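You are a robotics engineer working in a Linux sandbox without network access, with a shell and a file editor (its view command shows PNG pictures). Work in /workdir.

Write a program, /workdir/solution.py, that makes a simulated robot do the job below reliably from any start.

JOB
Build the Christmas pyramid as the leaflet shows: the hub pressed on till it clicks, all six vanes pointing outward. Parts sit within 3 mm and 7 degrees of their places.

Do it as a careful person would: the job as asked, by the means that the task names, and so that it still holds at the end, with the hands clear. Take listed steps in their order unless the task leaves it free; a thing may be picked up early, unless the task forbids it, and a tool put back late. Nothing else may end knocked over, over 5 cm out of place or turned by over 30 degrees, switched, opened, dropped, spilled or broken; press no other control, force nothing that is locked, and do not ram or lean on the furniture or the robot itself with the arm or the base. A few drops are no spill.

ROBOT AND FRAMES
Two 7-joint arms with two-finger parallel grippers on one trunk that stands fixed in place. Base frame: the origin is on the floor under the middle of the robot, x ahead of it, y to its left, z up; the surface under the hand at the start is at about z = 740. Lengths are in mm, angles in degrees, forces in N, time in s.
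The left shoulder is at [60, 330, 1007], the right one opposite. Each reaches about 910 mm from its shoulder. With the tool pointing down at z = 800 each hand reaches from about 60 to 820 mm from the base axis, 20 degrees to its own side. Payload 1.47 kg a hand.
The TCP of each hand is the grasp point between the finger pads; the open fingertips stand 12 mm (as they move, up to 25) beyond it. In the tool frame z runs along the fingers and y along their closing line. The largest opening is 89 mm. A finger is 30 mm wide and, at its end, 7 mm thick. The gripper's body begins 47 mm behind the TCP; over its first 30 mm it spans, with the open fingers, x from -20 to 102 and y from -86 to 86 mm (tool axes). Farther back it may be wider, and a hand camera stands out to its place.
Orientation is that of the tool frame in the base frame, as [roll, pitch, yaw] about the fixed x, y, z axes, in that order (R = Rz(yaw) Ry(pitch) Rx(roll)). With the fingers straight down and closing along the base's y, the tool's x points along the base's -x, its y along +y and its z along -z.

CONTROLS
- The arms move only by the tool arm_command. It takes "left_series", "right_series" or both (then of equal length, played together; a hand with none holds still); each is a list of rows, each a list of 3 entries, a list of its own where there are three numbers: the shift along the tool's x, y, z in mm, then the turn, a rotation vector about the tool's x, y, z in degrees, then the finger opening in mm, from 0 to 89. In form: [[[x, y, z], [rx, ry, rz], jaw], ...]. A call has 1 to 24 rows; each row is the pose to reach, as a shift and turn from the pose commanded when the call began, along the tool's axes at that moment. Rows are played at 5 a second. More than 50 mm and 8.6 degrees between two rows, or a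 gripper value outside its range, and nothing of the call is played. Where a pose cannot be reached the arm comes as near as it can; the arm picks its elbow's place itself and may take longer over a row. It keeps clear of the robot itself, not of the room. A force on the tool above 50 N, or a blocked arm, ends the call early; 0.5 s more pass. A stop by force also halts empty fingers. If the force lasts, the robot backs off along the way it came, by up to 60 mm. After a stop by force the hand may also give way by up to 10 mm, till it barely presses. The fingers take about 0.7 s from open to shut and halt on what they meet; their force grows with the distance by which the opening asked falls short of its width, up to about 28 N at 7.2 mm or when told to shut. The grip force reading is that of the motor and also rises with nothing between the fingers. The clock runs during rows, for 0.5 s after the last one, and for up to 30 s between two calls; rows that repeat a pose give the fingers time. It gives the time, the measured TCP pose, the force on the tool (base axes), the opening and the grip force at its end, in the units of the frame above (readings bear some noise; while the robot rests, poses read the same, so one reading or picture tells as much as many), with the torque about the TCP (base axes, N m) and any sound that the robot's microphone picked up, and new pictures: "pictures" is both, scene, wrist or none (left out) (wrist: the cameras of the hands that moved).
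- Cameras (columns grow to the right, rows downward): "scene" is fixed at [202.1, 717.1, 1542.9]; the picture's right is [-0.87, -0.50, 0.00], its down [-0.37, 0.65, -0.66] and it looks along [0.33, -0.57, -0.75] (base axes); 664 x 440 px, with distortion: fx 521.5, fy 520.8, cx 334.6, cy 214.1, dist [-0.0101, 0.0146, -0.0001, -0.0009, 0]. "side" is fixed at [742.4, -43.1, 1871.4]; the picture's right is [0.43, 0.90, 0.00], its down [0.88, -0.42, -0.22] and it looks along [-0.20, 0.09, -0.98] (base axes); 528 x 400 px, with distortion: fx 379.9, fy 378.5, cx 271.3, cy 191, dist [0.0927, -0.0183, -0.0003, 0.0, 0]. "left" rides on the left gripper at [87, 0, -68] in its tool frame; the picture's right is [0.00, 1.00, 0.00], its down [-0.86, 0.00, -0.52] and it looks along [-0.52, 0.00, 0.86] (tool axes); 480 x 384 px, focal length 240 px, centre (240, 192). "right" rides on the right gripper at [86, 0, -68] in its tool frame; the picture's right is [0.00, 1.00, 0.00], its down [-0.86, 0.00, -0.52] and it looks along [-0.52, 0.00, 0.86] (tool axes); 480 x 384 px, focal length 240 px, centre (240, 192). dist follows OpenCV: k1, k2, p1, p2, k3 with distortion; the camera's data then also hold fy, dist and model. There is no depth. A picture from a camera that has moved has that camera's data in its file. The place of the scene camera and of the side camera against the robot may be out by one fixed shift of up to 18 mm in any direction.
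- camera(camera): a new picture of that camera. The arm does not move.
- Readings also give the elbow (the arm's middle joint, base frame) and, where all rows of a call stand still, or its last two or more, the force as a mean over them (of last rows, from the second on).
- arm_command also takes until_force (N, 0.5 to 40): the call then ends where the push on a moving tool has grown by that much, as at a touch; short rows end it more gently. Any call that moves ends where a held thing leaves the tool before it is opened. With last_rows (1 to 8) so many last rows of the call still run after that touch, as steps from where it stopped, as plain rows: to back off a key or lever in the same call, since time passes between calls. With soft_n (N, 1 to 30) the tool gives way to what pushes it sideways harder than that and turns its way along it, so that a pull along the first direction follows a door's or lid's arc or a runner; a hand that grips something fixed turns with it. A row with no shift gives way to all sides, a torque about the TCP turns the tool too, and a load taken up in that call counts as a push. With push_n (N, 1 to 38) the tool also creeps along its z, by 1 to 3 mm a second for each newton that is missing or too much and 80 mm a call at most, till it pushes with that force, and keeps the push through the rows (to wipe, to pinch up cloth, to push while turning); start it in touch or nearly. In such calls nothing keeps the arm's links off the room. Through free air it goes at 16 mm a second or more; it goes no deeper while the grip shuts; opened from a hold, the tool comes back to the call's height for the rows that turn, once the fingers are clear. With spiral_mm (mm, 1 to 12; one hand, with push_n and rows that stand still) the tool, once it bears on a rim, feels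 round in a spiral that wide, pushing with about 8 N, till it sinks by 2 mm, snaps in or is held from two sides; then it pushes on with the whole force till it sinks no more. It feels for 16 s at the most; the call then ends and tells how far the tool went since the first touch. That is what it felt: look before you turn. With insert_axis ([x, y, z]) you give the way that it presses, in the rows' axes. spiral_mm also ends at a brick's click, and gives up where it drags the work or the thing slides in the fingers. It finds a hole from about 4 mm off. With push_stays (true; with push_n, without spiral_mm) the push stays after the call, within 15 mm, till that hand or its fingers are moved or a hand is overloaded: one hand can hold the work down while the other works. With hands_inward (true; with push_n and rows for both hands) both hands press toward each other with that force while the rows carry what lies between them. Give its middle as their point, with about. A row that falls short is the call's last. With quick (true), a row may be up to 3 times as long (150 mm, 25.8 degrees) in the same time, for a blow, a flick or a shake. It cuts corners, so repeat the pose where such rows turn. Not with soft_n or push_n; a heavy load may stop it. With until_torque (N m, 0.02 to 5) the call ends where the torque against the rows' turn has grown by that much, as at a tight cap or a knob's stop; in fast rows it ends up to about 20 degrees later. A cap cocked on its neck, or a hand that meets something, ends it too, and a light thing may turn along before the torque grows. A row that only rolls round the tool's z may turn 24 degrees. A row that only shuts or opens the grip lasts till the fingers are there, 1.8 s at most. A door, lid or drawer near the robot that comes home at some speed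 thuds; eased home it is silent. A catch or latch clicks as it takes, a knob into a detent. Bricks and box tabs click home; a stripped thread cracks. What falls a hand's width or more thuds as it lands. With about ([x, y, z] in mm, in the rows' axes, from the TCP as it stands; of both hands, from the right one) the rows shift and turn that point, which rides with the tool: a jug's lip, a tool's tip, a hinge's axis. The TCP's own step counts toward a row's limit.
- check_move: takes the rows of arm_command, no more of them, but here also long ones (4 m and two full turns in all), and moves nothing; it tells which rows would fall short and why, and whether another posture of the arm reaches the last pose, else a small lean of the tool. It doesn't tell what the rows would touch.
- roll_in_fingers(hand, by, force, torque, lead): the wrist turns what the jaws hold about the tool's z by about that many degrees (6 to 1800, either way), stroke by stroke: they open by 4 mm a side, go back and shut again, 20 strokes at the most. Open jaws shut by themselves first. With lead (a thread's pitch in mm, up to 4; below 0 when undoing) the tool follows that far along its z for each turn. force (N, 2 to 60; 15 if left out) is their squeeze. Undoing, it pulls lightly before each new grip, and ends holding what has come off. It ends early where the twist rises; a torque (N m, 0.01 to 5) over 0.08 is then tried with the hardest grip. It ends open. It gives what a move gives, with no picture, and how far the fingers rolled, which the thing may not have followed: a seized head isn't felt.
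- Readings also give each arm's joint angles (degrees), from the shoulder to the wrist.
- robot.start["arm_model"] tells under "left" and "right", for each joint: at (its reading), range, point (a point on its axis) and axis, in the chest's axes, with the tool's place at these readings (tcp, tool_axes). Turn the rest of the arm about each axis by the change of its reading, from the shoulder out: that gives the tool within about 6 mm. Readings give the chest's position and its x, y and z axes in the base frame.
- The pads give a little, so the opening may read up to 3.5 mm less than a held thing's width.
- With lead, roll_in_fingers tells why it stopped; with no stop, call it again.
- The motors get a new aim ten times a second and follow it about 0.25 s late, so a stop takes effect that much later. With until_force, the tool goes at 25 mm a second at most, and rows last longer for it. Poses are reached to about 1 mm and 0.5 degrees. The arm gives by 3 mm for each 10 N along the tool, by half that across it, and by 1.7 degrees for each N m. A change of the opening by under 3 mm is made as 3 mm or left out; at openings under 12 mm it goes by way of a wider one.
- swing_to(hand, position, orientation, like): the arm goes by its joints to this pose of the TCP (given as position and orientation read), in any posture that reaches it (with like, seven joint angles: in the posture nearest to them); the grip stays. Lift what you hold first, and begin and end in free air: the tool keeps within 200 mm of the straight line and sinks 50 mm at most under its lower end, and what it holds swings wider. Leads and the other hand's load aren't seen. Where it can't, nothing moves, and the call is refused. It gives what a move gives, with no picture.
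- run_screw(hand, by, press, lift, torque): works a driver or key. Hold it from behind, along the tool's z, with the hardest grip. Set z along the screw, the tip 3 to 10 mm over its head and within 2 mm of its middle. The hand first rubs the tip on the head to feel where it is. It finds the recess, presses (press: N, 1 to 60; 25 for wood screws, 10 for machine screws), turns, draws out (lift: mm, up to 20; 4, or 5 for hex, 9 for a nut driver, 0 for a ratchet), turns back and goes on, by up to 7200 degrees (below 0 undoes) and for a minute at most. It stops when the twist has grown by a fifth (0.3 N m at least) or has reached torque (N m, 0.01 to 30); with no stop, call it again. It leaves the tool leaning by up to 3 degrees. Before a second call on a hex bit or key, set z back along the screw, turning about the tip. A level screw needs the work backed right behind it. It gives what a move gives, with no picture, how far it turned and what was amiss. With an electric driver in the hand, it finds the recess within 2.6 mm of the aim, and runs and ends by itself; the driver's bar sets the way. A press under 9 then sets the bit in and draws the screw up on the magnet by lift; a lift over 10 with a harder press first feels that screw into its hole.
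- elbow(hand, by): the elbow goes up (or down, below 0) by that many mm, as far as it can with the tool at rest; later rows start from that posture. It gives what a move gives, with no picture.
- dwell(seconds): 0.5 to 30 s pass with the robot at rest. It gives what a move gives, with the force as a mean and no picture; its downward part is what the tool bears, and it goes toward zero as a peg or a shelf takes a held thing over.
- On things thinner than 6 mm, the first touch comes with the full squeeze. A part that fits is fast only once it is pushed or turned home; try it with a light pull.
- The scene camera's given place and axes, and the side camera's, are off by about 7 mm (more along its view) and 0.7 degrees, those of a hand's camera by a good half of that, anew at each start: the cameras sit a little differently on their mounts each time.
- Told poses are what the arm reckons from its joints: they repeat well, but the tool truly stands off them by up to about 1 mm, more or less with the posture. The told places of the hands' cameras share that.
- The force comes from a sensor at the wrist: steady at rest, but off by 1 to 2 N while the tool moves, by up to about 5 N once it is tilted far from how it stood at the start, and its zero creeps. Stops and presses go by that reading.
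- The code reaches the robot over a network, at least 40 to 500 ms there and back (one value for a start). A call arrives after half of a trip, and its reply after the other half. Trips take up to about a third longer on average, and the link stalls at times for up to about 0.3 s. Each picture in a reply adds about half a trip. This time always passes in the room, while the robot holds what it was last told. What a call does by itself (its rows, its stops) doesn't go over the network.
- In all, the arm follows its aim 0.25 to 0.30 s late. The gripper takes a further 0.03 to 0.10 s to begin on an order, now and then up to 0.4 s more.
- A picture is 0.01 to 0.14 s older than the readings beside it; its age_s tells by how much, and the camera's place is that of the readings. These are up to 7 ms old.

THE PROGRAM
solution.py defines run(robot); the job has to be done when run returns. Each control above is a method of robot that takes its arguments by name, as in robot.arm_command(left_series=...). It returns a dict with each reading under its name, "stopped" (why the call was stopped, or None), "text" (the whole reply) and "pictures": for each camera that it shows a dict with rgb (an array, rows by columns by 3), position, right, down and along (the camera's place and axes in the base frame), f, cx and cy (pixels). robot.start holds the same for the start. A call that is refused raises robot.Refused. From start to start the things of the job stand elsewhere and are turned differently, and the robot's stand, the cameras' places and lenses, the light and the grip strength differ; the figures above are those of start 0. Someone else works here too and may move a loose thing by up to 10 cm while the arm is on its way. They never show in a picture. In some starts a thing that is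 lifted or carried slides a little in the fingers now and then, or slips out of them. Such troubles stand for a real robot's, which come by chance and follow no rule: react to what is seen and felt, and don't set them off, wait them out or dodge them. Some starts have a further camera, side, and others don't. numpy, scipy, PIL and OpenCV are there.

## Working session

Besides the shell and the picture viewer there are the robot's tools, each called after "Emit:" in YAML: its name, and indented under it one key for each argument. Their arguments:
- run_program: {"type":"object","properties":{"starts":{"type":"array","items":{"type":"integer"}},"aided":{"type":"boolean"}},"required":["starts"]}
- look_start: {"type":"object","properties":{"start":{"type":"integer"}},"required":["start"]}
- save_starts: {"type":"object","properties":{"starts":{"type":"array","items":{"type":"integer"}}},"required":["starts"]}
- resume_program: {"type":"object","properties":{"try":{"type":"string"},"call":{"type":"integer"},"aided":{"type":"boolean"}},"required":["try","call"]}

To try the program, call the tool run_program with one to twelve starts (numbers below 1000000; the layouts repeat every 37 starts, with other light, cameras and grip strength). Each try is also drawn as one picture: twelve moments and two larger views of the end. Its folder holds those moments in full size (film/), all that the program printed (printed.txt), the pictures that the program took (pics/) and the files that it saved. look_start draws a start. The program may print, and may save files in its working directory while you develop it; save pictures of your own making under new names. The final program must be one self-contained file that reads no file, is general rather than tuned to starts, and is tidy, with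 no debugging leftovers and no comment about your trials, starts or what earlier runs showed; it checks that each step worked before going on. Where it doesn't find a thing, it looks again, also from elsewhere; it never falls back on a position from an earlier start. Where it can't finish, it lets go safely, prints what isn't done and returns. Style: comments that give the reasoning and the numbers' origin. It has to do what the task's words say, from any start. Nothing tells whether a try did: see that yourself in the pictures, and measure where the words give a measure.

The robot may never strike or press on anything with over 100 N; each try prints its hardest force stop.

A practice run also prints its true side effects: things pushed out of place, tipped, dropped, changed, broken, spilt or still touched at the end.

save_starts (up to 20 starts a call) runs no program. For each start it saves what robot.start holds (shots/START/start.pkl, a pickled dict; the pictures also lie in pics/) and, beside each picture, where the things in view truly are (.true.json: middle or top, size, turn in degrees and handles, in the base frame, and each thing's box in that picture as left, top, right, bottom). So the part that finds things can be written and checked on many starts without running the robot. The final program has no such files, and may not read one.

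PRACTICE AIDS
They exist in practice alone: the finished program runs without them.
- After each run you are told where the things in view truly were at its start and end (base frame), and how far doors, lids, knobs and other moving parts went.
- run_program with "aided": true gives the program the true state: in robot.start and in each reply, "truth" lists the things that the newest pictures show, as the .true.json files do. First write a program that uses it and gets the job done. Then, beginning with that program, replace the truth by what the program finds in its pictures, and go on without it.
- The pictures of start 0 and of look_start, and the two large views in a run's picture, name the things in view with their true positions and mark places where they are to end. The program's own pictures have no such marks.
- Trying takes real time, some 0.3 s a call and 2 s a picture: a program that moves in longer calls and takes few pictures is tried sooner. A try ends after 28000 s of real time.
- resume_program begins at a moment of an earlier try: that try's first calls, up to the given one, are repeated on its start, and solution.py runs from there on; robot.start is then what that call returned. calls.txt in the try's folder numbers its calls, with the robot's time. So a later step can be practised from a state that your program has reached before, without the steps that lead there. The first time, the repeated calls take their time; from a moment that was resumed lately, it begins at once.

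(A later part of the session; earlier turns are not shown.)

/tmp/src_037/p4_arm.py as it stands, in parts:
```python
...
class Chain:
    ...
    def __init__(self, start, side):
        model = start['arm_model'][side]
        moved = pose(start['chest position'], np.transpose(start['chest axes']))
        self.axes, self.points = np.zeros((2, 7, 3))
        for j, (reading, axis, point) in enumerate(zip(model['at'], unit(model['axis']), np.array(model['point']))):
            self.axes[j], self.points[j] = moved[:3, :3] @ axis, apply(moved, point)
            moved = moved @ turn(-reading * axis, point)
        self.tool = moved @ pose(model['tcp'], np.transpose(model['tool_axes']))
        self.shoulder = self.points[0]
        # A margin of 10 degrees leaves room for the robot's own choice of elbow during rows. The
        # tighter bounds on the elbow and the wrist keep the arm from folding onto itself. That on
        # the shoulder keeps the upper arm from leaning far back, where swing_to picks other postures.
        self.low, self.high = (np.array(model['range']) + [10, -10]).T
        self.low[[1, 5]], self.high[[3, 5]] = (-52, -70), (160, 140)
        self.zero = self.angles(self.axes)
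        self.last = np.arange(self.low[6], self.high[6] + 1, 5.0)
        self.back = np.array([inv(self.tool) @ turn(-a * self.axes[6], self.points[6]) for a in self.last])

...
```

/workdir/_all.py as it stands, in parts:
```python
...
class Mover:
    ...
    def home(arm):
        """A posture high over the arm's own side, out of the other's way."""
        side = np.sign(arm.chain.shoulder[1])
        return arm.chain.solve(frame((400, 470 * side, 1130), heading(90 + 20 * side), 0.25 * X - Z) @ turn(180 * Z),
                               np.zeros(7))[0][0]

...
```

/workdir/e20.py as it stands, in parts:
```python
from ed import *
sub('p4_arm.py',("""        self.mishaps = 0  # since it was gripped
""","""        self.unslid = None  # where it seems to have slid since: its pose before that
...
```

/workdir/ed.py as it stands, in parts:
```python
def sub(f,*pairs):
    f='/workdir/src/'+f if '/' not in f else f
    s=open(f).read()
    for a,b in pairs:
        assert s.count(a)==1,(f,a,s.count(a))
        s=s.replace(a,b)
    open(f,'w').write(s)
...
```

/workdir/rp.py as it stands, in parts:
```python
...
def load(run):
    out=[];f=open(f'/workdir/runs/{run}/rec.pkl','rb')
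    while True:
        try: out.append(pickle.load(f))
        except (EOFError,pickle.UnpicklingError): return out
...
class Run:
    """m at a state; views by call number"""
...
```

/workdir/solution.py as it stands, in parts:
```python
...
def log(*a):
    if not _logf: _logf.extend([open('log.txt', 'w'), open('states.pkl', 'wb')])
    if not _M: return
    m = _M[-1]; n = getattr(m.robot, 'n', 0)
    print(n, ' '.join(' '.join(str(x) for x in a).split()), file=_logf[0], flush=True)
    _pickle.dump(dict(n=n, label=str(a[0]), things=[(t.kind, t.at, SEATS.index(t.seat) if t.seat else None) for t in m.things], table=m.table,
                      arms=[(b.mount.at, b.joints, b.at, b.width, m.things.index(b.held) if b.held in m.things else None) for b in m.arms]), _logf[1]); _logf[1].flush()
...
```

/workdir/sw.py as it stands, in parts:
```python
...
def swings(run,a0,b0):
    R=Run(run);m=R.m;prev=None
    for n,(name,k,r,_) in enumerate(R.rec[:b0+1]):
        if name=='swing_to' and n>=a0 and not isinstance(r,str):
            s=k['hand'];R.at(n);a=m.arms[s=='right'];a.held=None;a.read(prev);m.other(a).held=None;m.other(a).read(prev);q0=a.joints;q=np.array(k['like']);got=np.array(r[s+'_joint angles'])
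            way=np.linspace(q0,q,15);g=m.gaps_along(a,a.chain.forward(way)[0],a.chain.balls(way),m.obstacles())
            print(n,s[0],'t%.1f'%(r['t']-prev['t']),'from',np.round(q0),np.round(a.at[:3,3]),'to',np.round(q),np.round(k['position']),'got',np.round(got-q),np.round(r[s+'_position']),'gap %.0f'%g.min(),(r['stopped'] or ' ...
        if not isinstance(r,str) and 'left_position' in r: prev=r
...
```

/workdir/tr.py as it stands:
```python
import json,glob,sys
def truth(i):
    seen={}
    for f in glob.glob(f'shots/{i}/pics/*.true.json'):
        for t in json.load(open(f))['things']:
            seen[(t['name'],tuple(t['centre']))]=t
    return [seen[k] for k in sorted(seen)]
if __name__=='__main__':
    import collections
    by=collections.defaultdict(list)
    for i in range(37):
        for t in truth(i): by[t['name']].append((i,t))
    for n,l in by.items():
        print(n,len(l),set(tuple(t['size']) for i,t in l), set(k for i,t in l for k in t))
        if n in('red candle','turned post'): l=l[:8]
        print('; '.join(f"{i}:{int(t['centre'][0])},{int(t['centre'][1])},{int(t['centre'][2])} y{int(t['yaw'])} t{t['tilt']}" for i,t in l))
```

View /workdir/v/a.png

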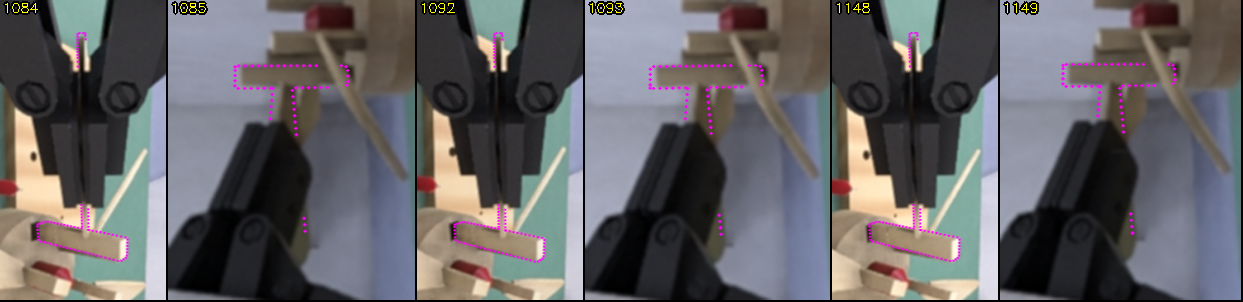

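```bash
cd /workdir; export OMP_NUM_THREADS=1 OPENBLAS_NUM_THREADS=1; cat > q73.py <<'E'
from rp import *
import glob,os
rows=[]
for d in sorted(glob.glob('runs/02[89]_*')+glob.glob('runs/03[0126-9]_*')):
    run=os.path.basename(d)
    if not os.path.exists(d+'/rec.pkl'): continue
    rec=load(run)
    for n,(name,k,r,_) in enumerate(rec):
        if name=='swing_to' and not isinstance(r,str):
            got=np.array(r[k['hand']+'_joint angles']);rows.append((run,n,*k['like'],*k['position'],np.abs(got-k['like']).max()))
pickle.dump(rows,open('/tmp/swings.pkl','wb'))
A=np.array([r[2:] for r in rows]);print(len(A))
for lo,hi in((-70,-50),(-50,-46),(-46,-42),(-42,-38),(-38,-30),(-30,0),(0,120)):
    s=(A[:,1]>=lo)&(A[:,1]<hi);print(lo,hi,s.sum(),(A[s,-1]>40).sum(),'high',(s&(A[:,9]>1400)).sum(),(A[s&(A[:,9]>1400),-1]>40).sum(),'low',(s&(A[:,9]<950)).sum())
for r in rows:
    if r[-1]>30: print(r[0],r[1],np.round(r[2:]))
E
python q73.py
```

```text
19170
-70 -50 6 2 high 1 1 low 0
-50 -46 4 1 high 1 1 low 0
-46 -42 19 0 high 1 0 low 0
-42 -38 25 0 high 1 0 low 0
-38 -30 1542 0 high 4 0 low 0
-30 0 2429 2 high 20 0 low 247
0 120 15145 4 high 0 0 low 7657
028_start141 222 [ 19.  16. -19.  96.  22.  67. 100. 623. 254. 984.  47.]
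029_start147 984 [  95.  -61.  -68.  106.   33.  102. -160.  340.  229. 1273.  189.]
030_start167 629 [  27.   39.   -6.   59.   17.   74.  120.  668.   -8. 1001.   89.]
031_start177 990 [  74.   -4.  -18.  126.  -26.   14.  -95.  390. -158. 1056.   51.]
036_start186 1105 [  -4.  -49.    2.   85.   19.    5.   92.  118. -334. 1797.   96.]
037_start207 1021 [ -22.   -1.   78.  108.   16.  104.    0.  192.   -9. 1026.   52.]
037_start214 804 [  26.    0.   -0.  133.   29.   -5. -120.  612.  121. 1019.   44.]
037_start214 805 [  32.    1.   -5.  135.   28.  -12. -120.  609.  115. 1025.   48.]
038_start218 1038 [  14.  -52.   -0.  108.  -31.   30.   73.  340.  298. 1582.  168.]
```

```bash
cd /workdir; export OMP_NUM_THREADS=1 OPENBLAS_NUM_THREADS=1; cat > q74.py <<'E'
from rp import *
for run in ('038_start218','038_start221','038_start260','038_start224'):
    R=Run(run);m=R.m
    for a in m.arms:
        h=m.home(a);a.chain.low[1]=-46;print(np.round(h),np.round(m.home(a)))
E
python q74.py; sed -n '/^3[12][0-9] /,/^36[0-9] /p' runs/038_start224/log.txt | cut -c1-150 | head -30; sed -n '/^46[0-9] /,/^52[0-9] /p' runs/038_start260/log.txt | cut -c1-150 | head -20; grep "drag" runs/038*/log.txt | cut -c1-150
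```

```text
[-20. -31.  -4. 123.   3.  76.  -5.] [-20. -31.  -4. 123.   3.  76.  -5.]
[-20. -31.  -4. 123.   4.  75.  -5.] [-20. -31.  -4. 123.   4.  75.  -5.]
[-20. -31.  -4. 123.   3.  76.  -5.] [-20. -31.  -4. 123.   3.  76.  -5.]
[-20. -31.  -4. 123.   4.  76.  -5.] [-20. -31.  -4. 123.   4.  76.  -5.]
[-20. -31.  -4. 123.   3.  76.  -5.] [-20. -31.  -4. 123.   3.  76.  -5.]
[-20. -31.  -4. 123.   3.  76.  -5.] [-20. -31.  -4. 123.   3.  76.  -5.]
[-20. -31.  -4. 123.   3.  76.  -5.] [-20. -31.  -4. 123.   3.  76.  -5.]
[-20. -31.  -4. 123.   3.  76.  -5.] [-20. -31.  -4. 123.   3.  76.  -5.]
311 lower to -2.0 got -0.7 [-0.6 0.2 3.3]
314 work [0.92 0.8 ] slip [ 0.2 -0. -0.2 0.2 -0.1 -0.1] h -0.7
319 seated merit 0.92 [ 0.5 -0.1 -0.6] [ 0. -0. 0.]
319 bar t=447 cpu 86 1.1 lw28l-15t15(0.3,0.4)-lw28l-15t15(0.3,0.4) [328. 32. 748.] tilt 1
324 confirm bar merit 0.96 moved 1.6
324 [0.96 0.62] [327.6 32. 747.3] tilt 0.4
328 confirm bar merit 0.89 moved 0.8
328 [0.94 0.47] [328. 31.9 747.8] tilt 0.2
331 reach_in short 0.4 [-0.4 -0.1 0.8]
332 pinch width 0.0 of 28.0 [-0.3 -0.2 0.8]
334 MISHAP the fingers missed the bar
334 bar t=468 cpu 87 1.2 rw28l0t0(0.0,0.7)-rw28l0t0(0.0,0.5) [328. 32. 748.] tilt 0
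342 confirm bar merit 0.29 moved 17.9
342 MISHAP the bar is not where it was
342 search ['bar'] [328.04 31.94 748.19]
357 refind base 0.70 2931 [0.6 0.1]
357 rotor spindle 0.91 1448 [1. 0.1]
357 found; missing []
357 bar t=503 cpu 94 1.5 lw28l15t15(0.3,0.7)-lw28l15t15(0.3,0.5) [306. -44. 748.] tilt 2
362 confirm bar merit 0.94 moved 1.9
465 refind base 0.71 3367 [10.3 6.1]
465 rotor spindle 0.92 1863 [0.6 0.8]
465 found; missing []
465 drag [-45. 0. 0.] lw20l-30t30(0.2,0.9)
472 ! l touch
472 reach_in short 12.7 [0.5 0. 0.1]
473 MISHAP the fingers met something on their way to the base
473 drag [-45. 0. 0.] rw20l-15t15(0.3,0.7)
483 reach_in short 0.7 [-0.1 0.2 0.3]
484 pinch width 18.7 of 19.6 [-0.2 0.2 0.4]
485 dragged [-44. 0. 0.] [3.7 0.7 0.2]
487 search [] [645.21 -50.58 760.9 ]
502 refind base 0.73 3325 [6.2 3.7]
502 rotor spindle 0.94 1649 [0.4 0.2]
502 found; missing []
502 candle t=729 cpu 103 2.8 rw14l-45t45(0.0,0.5)-rw14l-45t45(0.0,2.2) [613. 150. 781.] tilt 0
508 confirm candle merit 0.80 moved 1.5
508 [0.91] [613.1 149.9 781.5] tilt 0.3
512 confirm candle merit 0.82 moved 0.7
512 [0.92] [613.1 149.8 781.5] tilt 0.2
runs/038_start216/log.txt:445 drag [-35. 0. 0.] rw20l-15t15(0.3,2.0)
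runs/038_start216/log.txt:455 dragged [-34. -0. 0.] [ 2.9 -1.9 0.3]
runs/038_start219/log.txt:409 drag [-45. 0. 0.] rw20l-15t15(0.3,1.1)
runs/038_start219/log.txt:419 dragged [-42. -2. 0.] [ 3.1 -1.7 0.1]
runs/038_start225/log.txt:470 drag [-25. 0. 0.] lw20l-30t30(0.2,0.9)
runs/038_start225/log.txt:480 dragged [-23. 0. 1.] [ 4.7 -0.9 0.1]
runs/038_start260/log.txt:438 drag [-35. 0. 0.] rw20l-15t15(0.3,0.9)
runs/038_start260/log.txt:449 dragged [-34. 0. 0.] [ 3.2 0.6 -0.1]
runs/038_start260/log.txt:465 drag [-45. 0. 0.] lw20l-30t30(0.2,0.9)
runs/038_start260/log.txt:473 drag [-45. 0. 0.] rw20l-15t15(0.3,0.7)
runs/038_start260/log.txt:485 dragged [-44. 0. 0.] [3.7 0.7 0.2]
```

```bash
cd /workdir; export OMP_NUM_THREADS=1 OPENBLAS_NUM_THREADS=1; cat > e27.py <<'E'
from ed import *
sub('p4_arm.py',('(-52, -70)','(-46, -70)'))
E
python e27.py; ./mk.sh; (timeout 560 python smoke.py 4t > /tmp/sm4.txt 2>&1; timeout 300 python smoke.py 10v > /tmp/sm10.txt 2>&1 ) & timeout 560 python smoke.py 1 > /tmp/sm1.txt 2>&1; timeout 300 python smoke.py 36 > /tmp/sm36.txt 2>&1; wait; for f in /tmp/sm1.txt /tmp/sm4.txt /tmp/sm10.txt /tmp/sm36.txt; do tail -n 2 $f | cut -c1-200; done; python final.py /tmp/final_039.py; grep -n -i -E "trial|start [0-9]|starts|\brun [0-9]|earlier run|debug|layout|practi|truth|todo|pickle|open\(|imwrite|print\(" /tmp/final_039.py | cut -c1-190; sed -n 1,40p /tmp/final_039.py
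```

```text
1 True [] t 1702 cpu 88 rescue vane rw9l-50t37(1.3,1.7) False [872. -44. 7|  lay_down at [ 570. -586.  745.]|drag [-90.   0.   0.] rw20l-15t15(0.3,0.9)|search [] [626.67 -42.08 760.9 ]
4t True [] t 1657 cpu 79 tamp rw15l-10t10(0.9,0.1)
10v True [] t 1555 cpu 126 spindle t=0 cpu 10  [594. 426. 835.] tilt 0|  confirm spindle merit 0.90 moved 0.0|    [0.9 0.9 0.9 0.9 0.9 0.9 0.9 0.9] [593.5 425.7|  confirm spindle merit 0.90 moved 0.0|
36 True [] t 1675 cpu 223 rescue vane None True [ 544. -230.  749.]|search ['vane'] [ 595.96 -199.62  749.46]|search ['vane'] None
unused in shape_in : _view
3333 lines; {120: 50, 125: 19, 130: 0, 140: 0}
2468:    def push_starts(self, part, way):
2499:        tools, costs = map(np.array, zip(*self.push_starts(part, unit(shift))))
3298:                print(f'Trying again: {mishap}.')
3330:        print('The pyramid is built.')
3332:        print('Not done:', ', '.join(builder.undone()) or 'the last check of the pyramid')
"""Builds the Christmas pyramid in the leaflet's order with two arms.

Every part has a small model of convex pieces. The same models serve to find the parts in the
hand cameras' pictures, to measure their poses by their edges, and to keep the arms clear of them.
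A part is measured, gripped, measured again in the fingers together with the hole that it goes
into (the free hand looks from the side), lowered by feel, and then checked where it sits.

Lengths are in mm, angles in degrees, forces in N. A pose is a 4 x 4 matrix.
"""
import heapq
import itertools
from contextlib import suppress
from copy import copy
from functools import cached_property, lru_cache

import cv2
import numpy as np
from scipy import ndimage
from scipy.spatial import ConvexHull, cKDTree
from scipy.spatial.transform import Rotation


# ---------------------------------------------------------------------------------------------
# Poses
# ---------------------------------------------------------------------------------------------

X, Y, Z = np.eye(3)
TABLE = 740.0  # height of the table top, from the task


def unit(v):
    v = np.asarray(v, float)
    return v / np.maximum(np.linalg.norm(v, axis=-1, keepdims=True), 1e-12)


def norm(v):
    return np.linalg.norm(v, axis=-1)


def heading(degrees):
```

```bash
cd /workdir; sed -n '/^# Models\|^# The parts\|^# Shapes/,+125p' /tmp/final_039.py | head -5; cat src/p2_models.py
```

```text
# Shapes
# ---------------------------------------------------------------------------------------------

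# The kit's colours, the gloss on its green paint, the table's colour, and the dark of a hole.
WOOD, BROWN, RED, GREEN, WHITE, BRASS, BLACK, STEEL, SHEEN, CLOTH, HOLE = range(11)
# The kit, as measured in close-ups of the hand cameras. Each part's origin is the middle of its
# lowest face, and its z points up as it sits in the finished pyramid.
BASE_TOP, POST_X = 24.0, 74.0
CUPS = [(x * 64.2, y * 64.2) for x in (1, -1) for y in (1, -1)]
PLATTER_TOP, FIR_CIRCLE = 35.0, 33.0
HUB_TOP, SLOT_CIRCLE = 23.8, 23.6
BOARD_TOP, PEG_HEIGHT = 20.0, 16.6
BLADE = pose((0, 0, 28.0)) @ turn(35 * X)  # the blade's plane, in the vane


def blade_corners():
    edge = [(4.0, 6.0)] + [(70 + 8 * np.sin(a), 8.9 + 8 * np.cos(a)) for a in np.radians([-9, 15, 40, 65, 90])]
    return apply(BLADE, [(x, side * y, z) for x, y in edge for side in (1, -1) for z in (1.2, -1.2)])


SHAPES = {
    'base': Shape([(slab(95, 90, 12, (1.8, BASE_TOP)), BROWN)]
                  + [(lathe((16.8, BASE_TOP), (16.8, BASE_TOP + 2.8), centre=c), BRASS) for c in CUPS]
                  + [(lathe((9.8, BASE_TOP), (9.8, 40), centre=c), BRASS) for c in CUPS],
                  [ring(r, BASE_TOP, (x, 0)) for x, r in ((0, 3.2), (POST_X, 6.3), (-POST_X, 6.3))]),
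    'cup': Shape([(lathe((9.8, BASE_TOP + 2.8), (9.8, 40)), BRASS)]),  # one of the base's, as a handle
    'spindle': Shape([(lathe((2, 0), (3, 1), (3, 22)), STEEL),
                      (lathe((49, 22), (49, PLATTER_TOP)), WHITE),
                      (lathe((6.5, PLATTER_TOP), (5, 45)), WOOD),
                      (lathe((5, 45), (5, 82)), WOOD),
                      (lathe((5, 82), (7.9, 90), (7.9, 117), (4.2, 123)), WOOD),
                      (lathe((3, 123), (3, 185), (2, 186)), STEEL)],
                     [ring(4.3, PLATTER_TOP, FIR_CIRCLE * heading(a)) for a in (0, 120, 240)]),
    'fir': Shape([(lathe((2.8, 0.2), (3.9, 1.5), (3.9, 9.8)), WOOD),
                  (lathe((11.3, 9.8), (11.4, 17.8), (8.4, 25.3)), GREEN),
                  (lathe((10.3, 25.3), (10.3, 33.3), (5.8, 41.8)), GREEN),
                  (lathe((7.8, 41.8), (0.8, 60)), GREEN)]),
    'post': Shape([(lathe((4.8, 0), (6, 1.5), (6, 17.1)), WOOD),
                   (lathe((10.6, 17.1), (10.6, 31), (7, 38)), WOOD),
                   (lathe((7, 38), (8.9, 45), (8.9, 110.6), (7, 117.6)), WOOD),
                   (lathe((7, 117.6), (10.6, 124.5), (10.6, 137.8)), WOOD),
                   (lathe((4, 137.8), (4, 153), (2.8, 154.4)), WOOD)]),
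    'bar': Shape([(slab(90, 14, 7.8, (0, 16)), RED)],
                 [ring(r, z, (x, 0))[::way] for x, r in ((0, 3.7), (POST_X, 4.7), (-POST_X, 4.7))
                  for z, way in ((16, 1), (0, -1))]),
    'candle': Shape([(lathe((5.7, 0.3), (6.8, 1.5), (6.8, 63.2), (1.6, 72)), RED)]),
    'hub': Shape([(lathe((31.9, 0), (31.9, HUB_TOP)), WOOD),
                  (lathe((7.3, HUB_TOP), (7.3, 39.7), (2.3, 45.5)), RED)],
                 [slot(SLOT_CIRCLE * heading(a) + HUB_TOP * Z, a, 4.6, 3.1) for a in range(0, 360, 60)]),
    'vane': Shape([(np.vstack([box((-4.4, 4.4), (-2.9, 2.9), (1.5, 48)), box((-3.6, 3.6), (-2.1, 2.1), (0,))]), WOOD),
                   (blade_corners(), WOOD)]),
    'light board': Shape([(box((-140, 140), (-90, 90), (0, BOARD_TOP)), WOOD)]),
    'dark board': Shape([(box((-135, 135), (-100, 100), (0, BOARD_TOP)), BROWN)]),
    # An A3 sheet that leans back by 30 degrees, and the foot behind it.
    'leaflet': Shape([(np.vstack([box((0, 5), (-210, 210), (0, 7)), box((148, 153), (-210, 210), (265,))]), WHITE),
                      (box((0, 190), (-210, 210), (0, 3)), WHITE)]),
}
POST_HOLES, POST_HOLE_DEPTH = [(5, 0), (5, -60)], 15.0  # the light board's two holes that are wide enough for a post
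SLABS = ('base', 'light board', 'dark board', 'leaflet')  # the large things, which stand flat on the table


# The gripper, from the task's figures and from pictures that the hands took of their fingers.
def fingertip(opening):
    """How far the fingertips stand beyond the TCP: each finger swings on links 54 mm long."""
    return -29.3 + np.sqrt(54.4 ** 2 - (opening / 2 - 9.1) ** 2)


def finger_pieces(opening):
    """One finger's rubber pad, the plate under the pad, and the bracket behind that."""
    tip, y = fingertip(opening), opening * 0.5014 + 0.05
    return [apply(pose((0, y, tip - short - half_z)) @ turn(-90 * X), slab(half_x, half_z, rounding, ys))
            for half_x, half_z, rounding, short, ys in ((14.6, 18.5, 2.4, 1.4, (0, 2)),
                                                        (16.2, 19.0, 4.5, 0.0, (2, 6.85)),
                                                        (8.1, 16.0, 4.0, 9.5, (6, 13.8)))]


def both_sides(pieces):
    return [corners * [1, side, 1] for side in (1, -1) for corners in pieces]


@lru_cache(maxsize=None)
def pads(opening):
    return Shape([(corners, BLACK) for corners in both_sides(finger_pieces(opening))])


def link_pieces(opening):
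    """One finger's knuckle with its inner link, and the two legs of its outer link."""
    tip, y = fingertip(opening), opening / 2
    knuckle = box((-14.5, 14.5), (y + 2, y + 19), (tip - 53, tip - 38))
    elbow = box((-7.5, 7.5), (y + 28, min(y + 53, 62 + 0.55 * y)), (tip - 80, tip - 63))
    return [np.vstack([knuckle, box((-14.5, 14.5), (13, 27), (-75,))]),
            np.vstack([knuckle * [0.52, 1, 1], elbow]),
            np.vstack([elbow, box((-7.5, 7.5), (35,), (-100, -80))])]


@lru_cache(maxsize=None)
def links(opening):
    return Shape([(corners, BLACK) for corners in both_sides(link_pieces(opening))])


# The gripper's housing and flange, the box on its back, the camera's strut, and the camera.
HOUSING = Shape([(np.vstack([box((-20, 20), (-46, 46), (-45,)), box((-28, 28), (-51, 51), (-90,)),
                             box((-38, 38), (-42, 42), (-150, -190))]), WHITE),
                 (box((-58, -25), (-15, 15), (-121, -80)), BLACK),
                 (np.vstack([box((35,), (-6, 6), (-127, -113)), box((86,), (-6, 6), (-95, -82))]), BLACK),
                 (apply(pose((93, 0, -81)) @ turn(-31 * Y), box((-15, 15), (-15, 15), (-15, 15))), BLACK)])


@lru_cache(maxsize=None)
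def half_hand(opening):
    """The housing and one finger: the gripper is alike on both sides of its middle plane."""
    return Shape([(corners, BLACK) for corners in (*finger_pieces(opening), *link_pieces(opening), *HOUSING.corners)])


@lru_cache(maxsize=None)
def hand_corners(opening):
    """The gripper's corners, and how much farther than the fingertips each is to keep off."""
    corners = np.unique(np.vstack(both_sides([half_hand(opening).points])), axis=0)
    return corners, 4 * ramp(fingertip(opening) - corners[:, 2], 25, 60)


@lru_cache(maxsize=None)
def ball(radius):
    """A rough ball, which stands for a piece of an arm where that hides things from a camera."""
    return Shape([(np.vstack([ring(radius * np.cos(a), radius * np.sin(a), sides=8) for a in (-1.2, -0.4, 0.4, 1.2)]), WHITE)])
```

```bash
cd /workdir; rm -rf /tmp/src_039; cp -r src /tmp/src_039; python final.py /workdir/solution.py; python -m py_compile solution.py; md5sum solution.py; grep -c "log(" solution.py; grep -n "log(" solution.py | cut -c1-140; tail -n 12 solution.py; ls runs | grep -o "start[0-9]*" | sed 's/start//' | sort -n | uniq | awk '$1>=223' | tr '\n' ' '
```

```text
unused in shape_in : _view
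3333 lines; {120: 50, 125: 19, 130: 0, 140: 0}
6d22bf63ffc944b24b46b4b6035b2aaa  solution.py
2
632:    r, light, b = np.moveaxis(np.log((rgb + 6) / (cloth + 6).astype(np.float32)), 2, 0)
838:        grey, unknown = np.log(view.rgb.sum(-1) + 1), evidence(view, WOOD, things) != 0
                self.back_off(arm)
                self.park(arm)


def run(robot):
    builder = Builder(robot)
    done = builder.build()
    builder.finish()
    if done and not builder.undone():
        print('The pyramid is built.')
    else:
        print('Not done:', ', '.join(builder.undone()) or 'the last check of the pyramid')
223 224 225 226 237 260 
```

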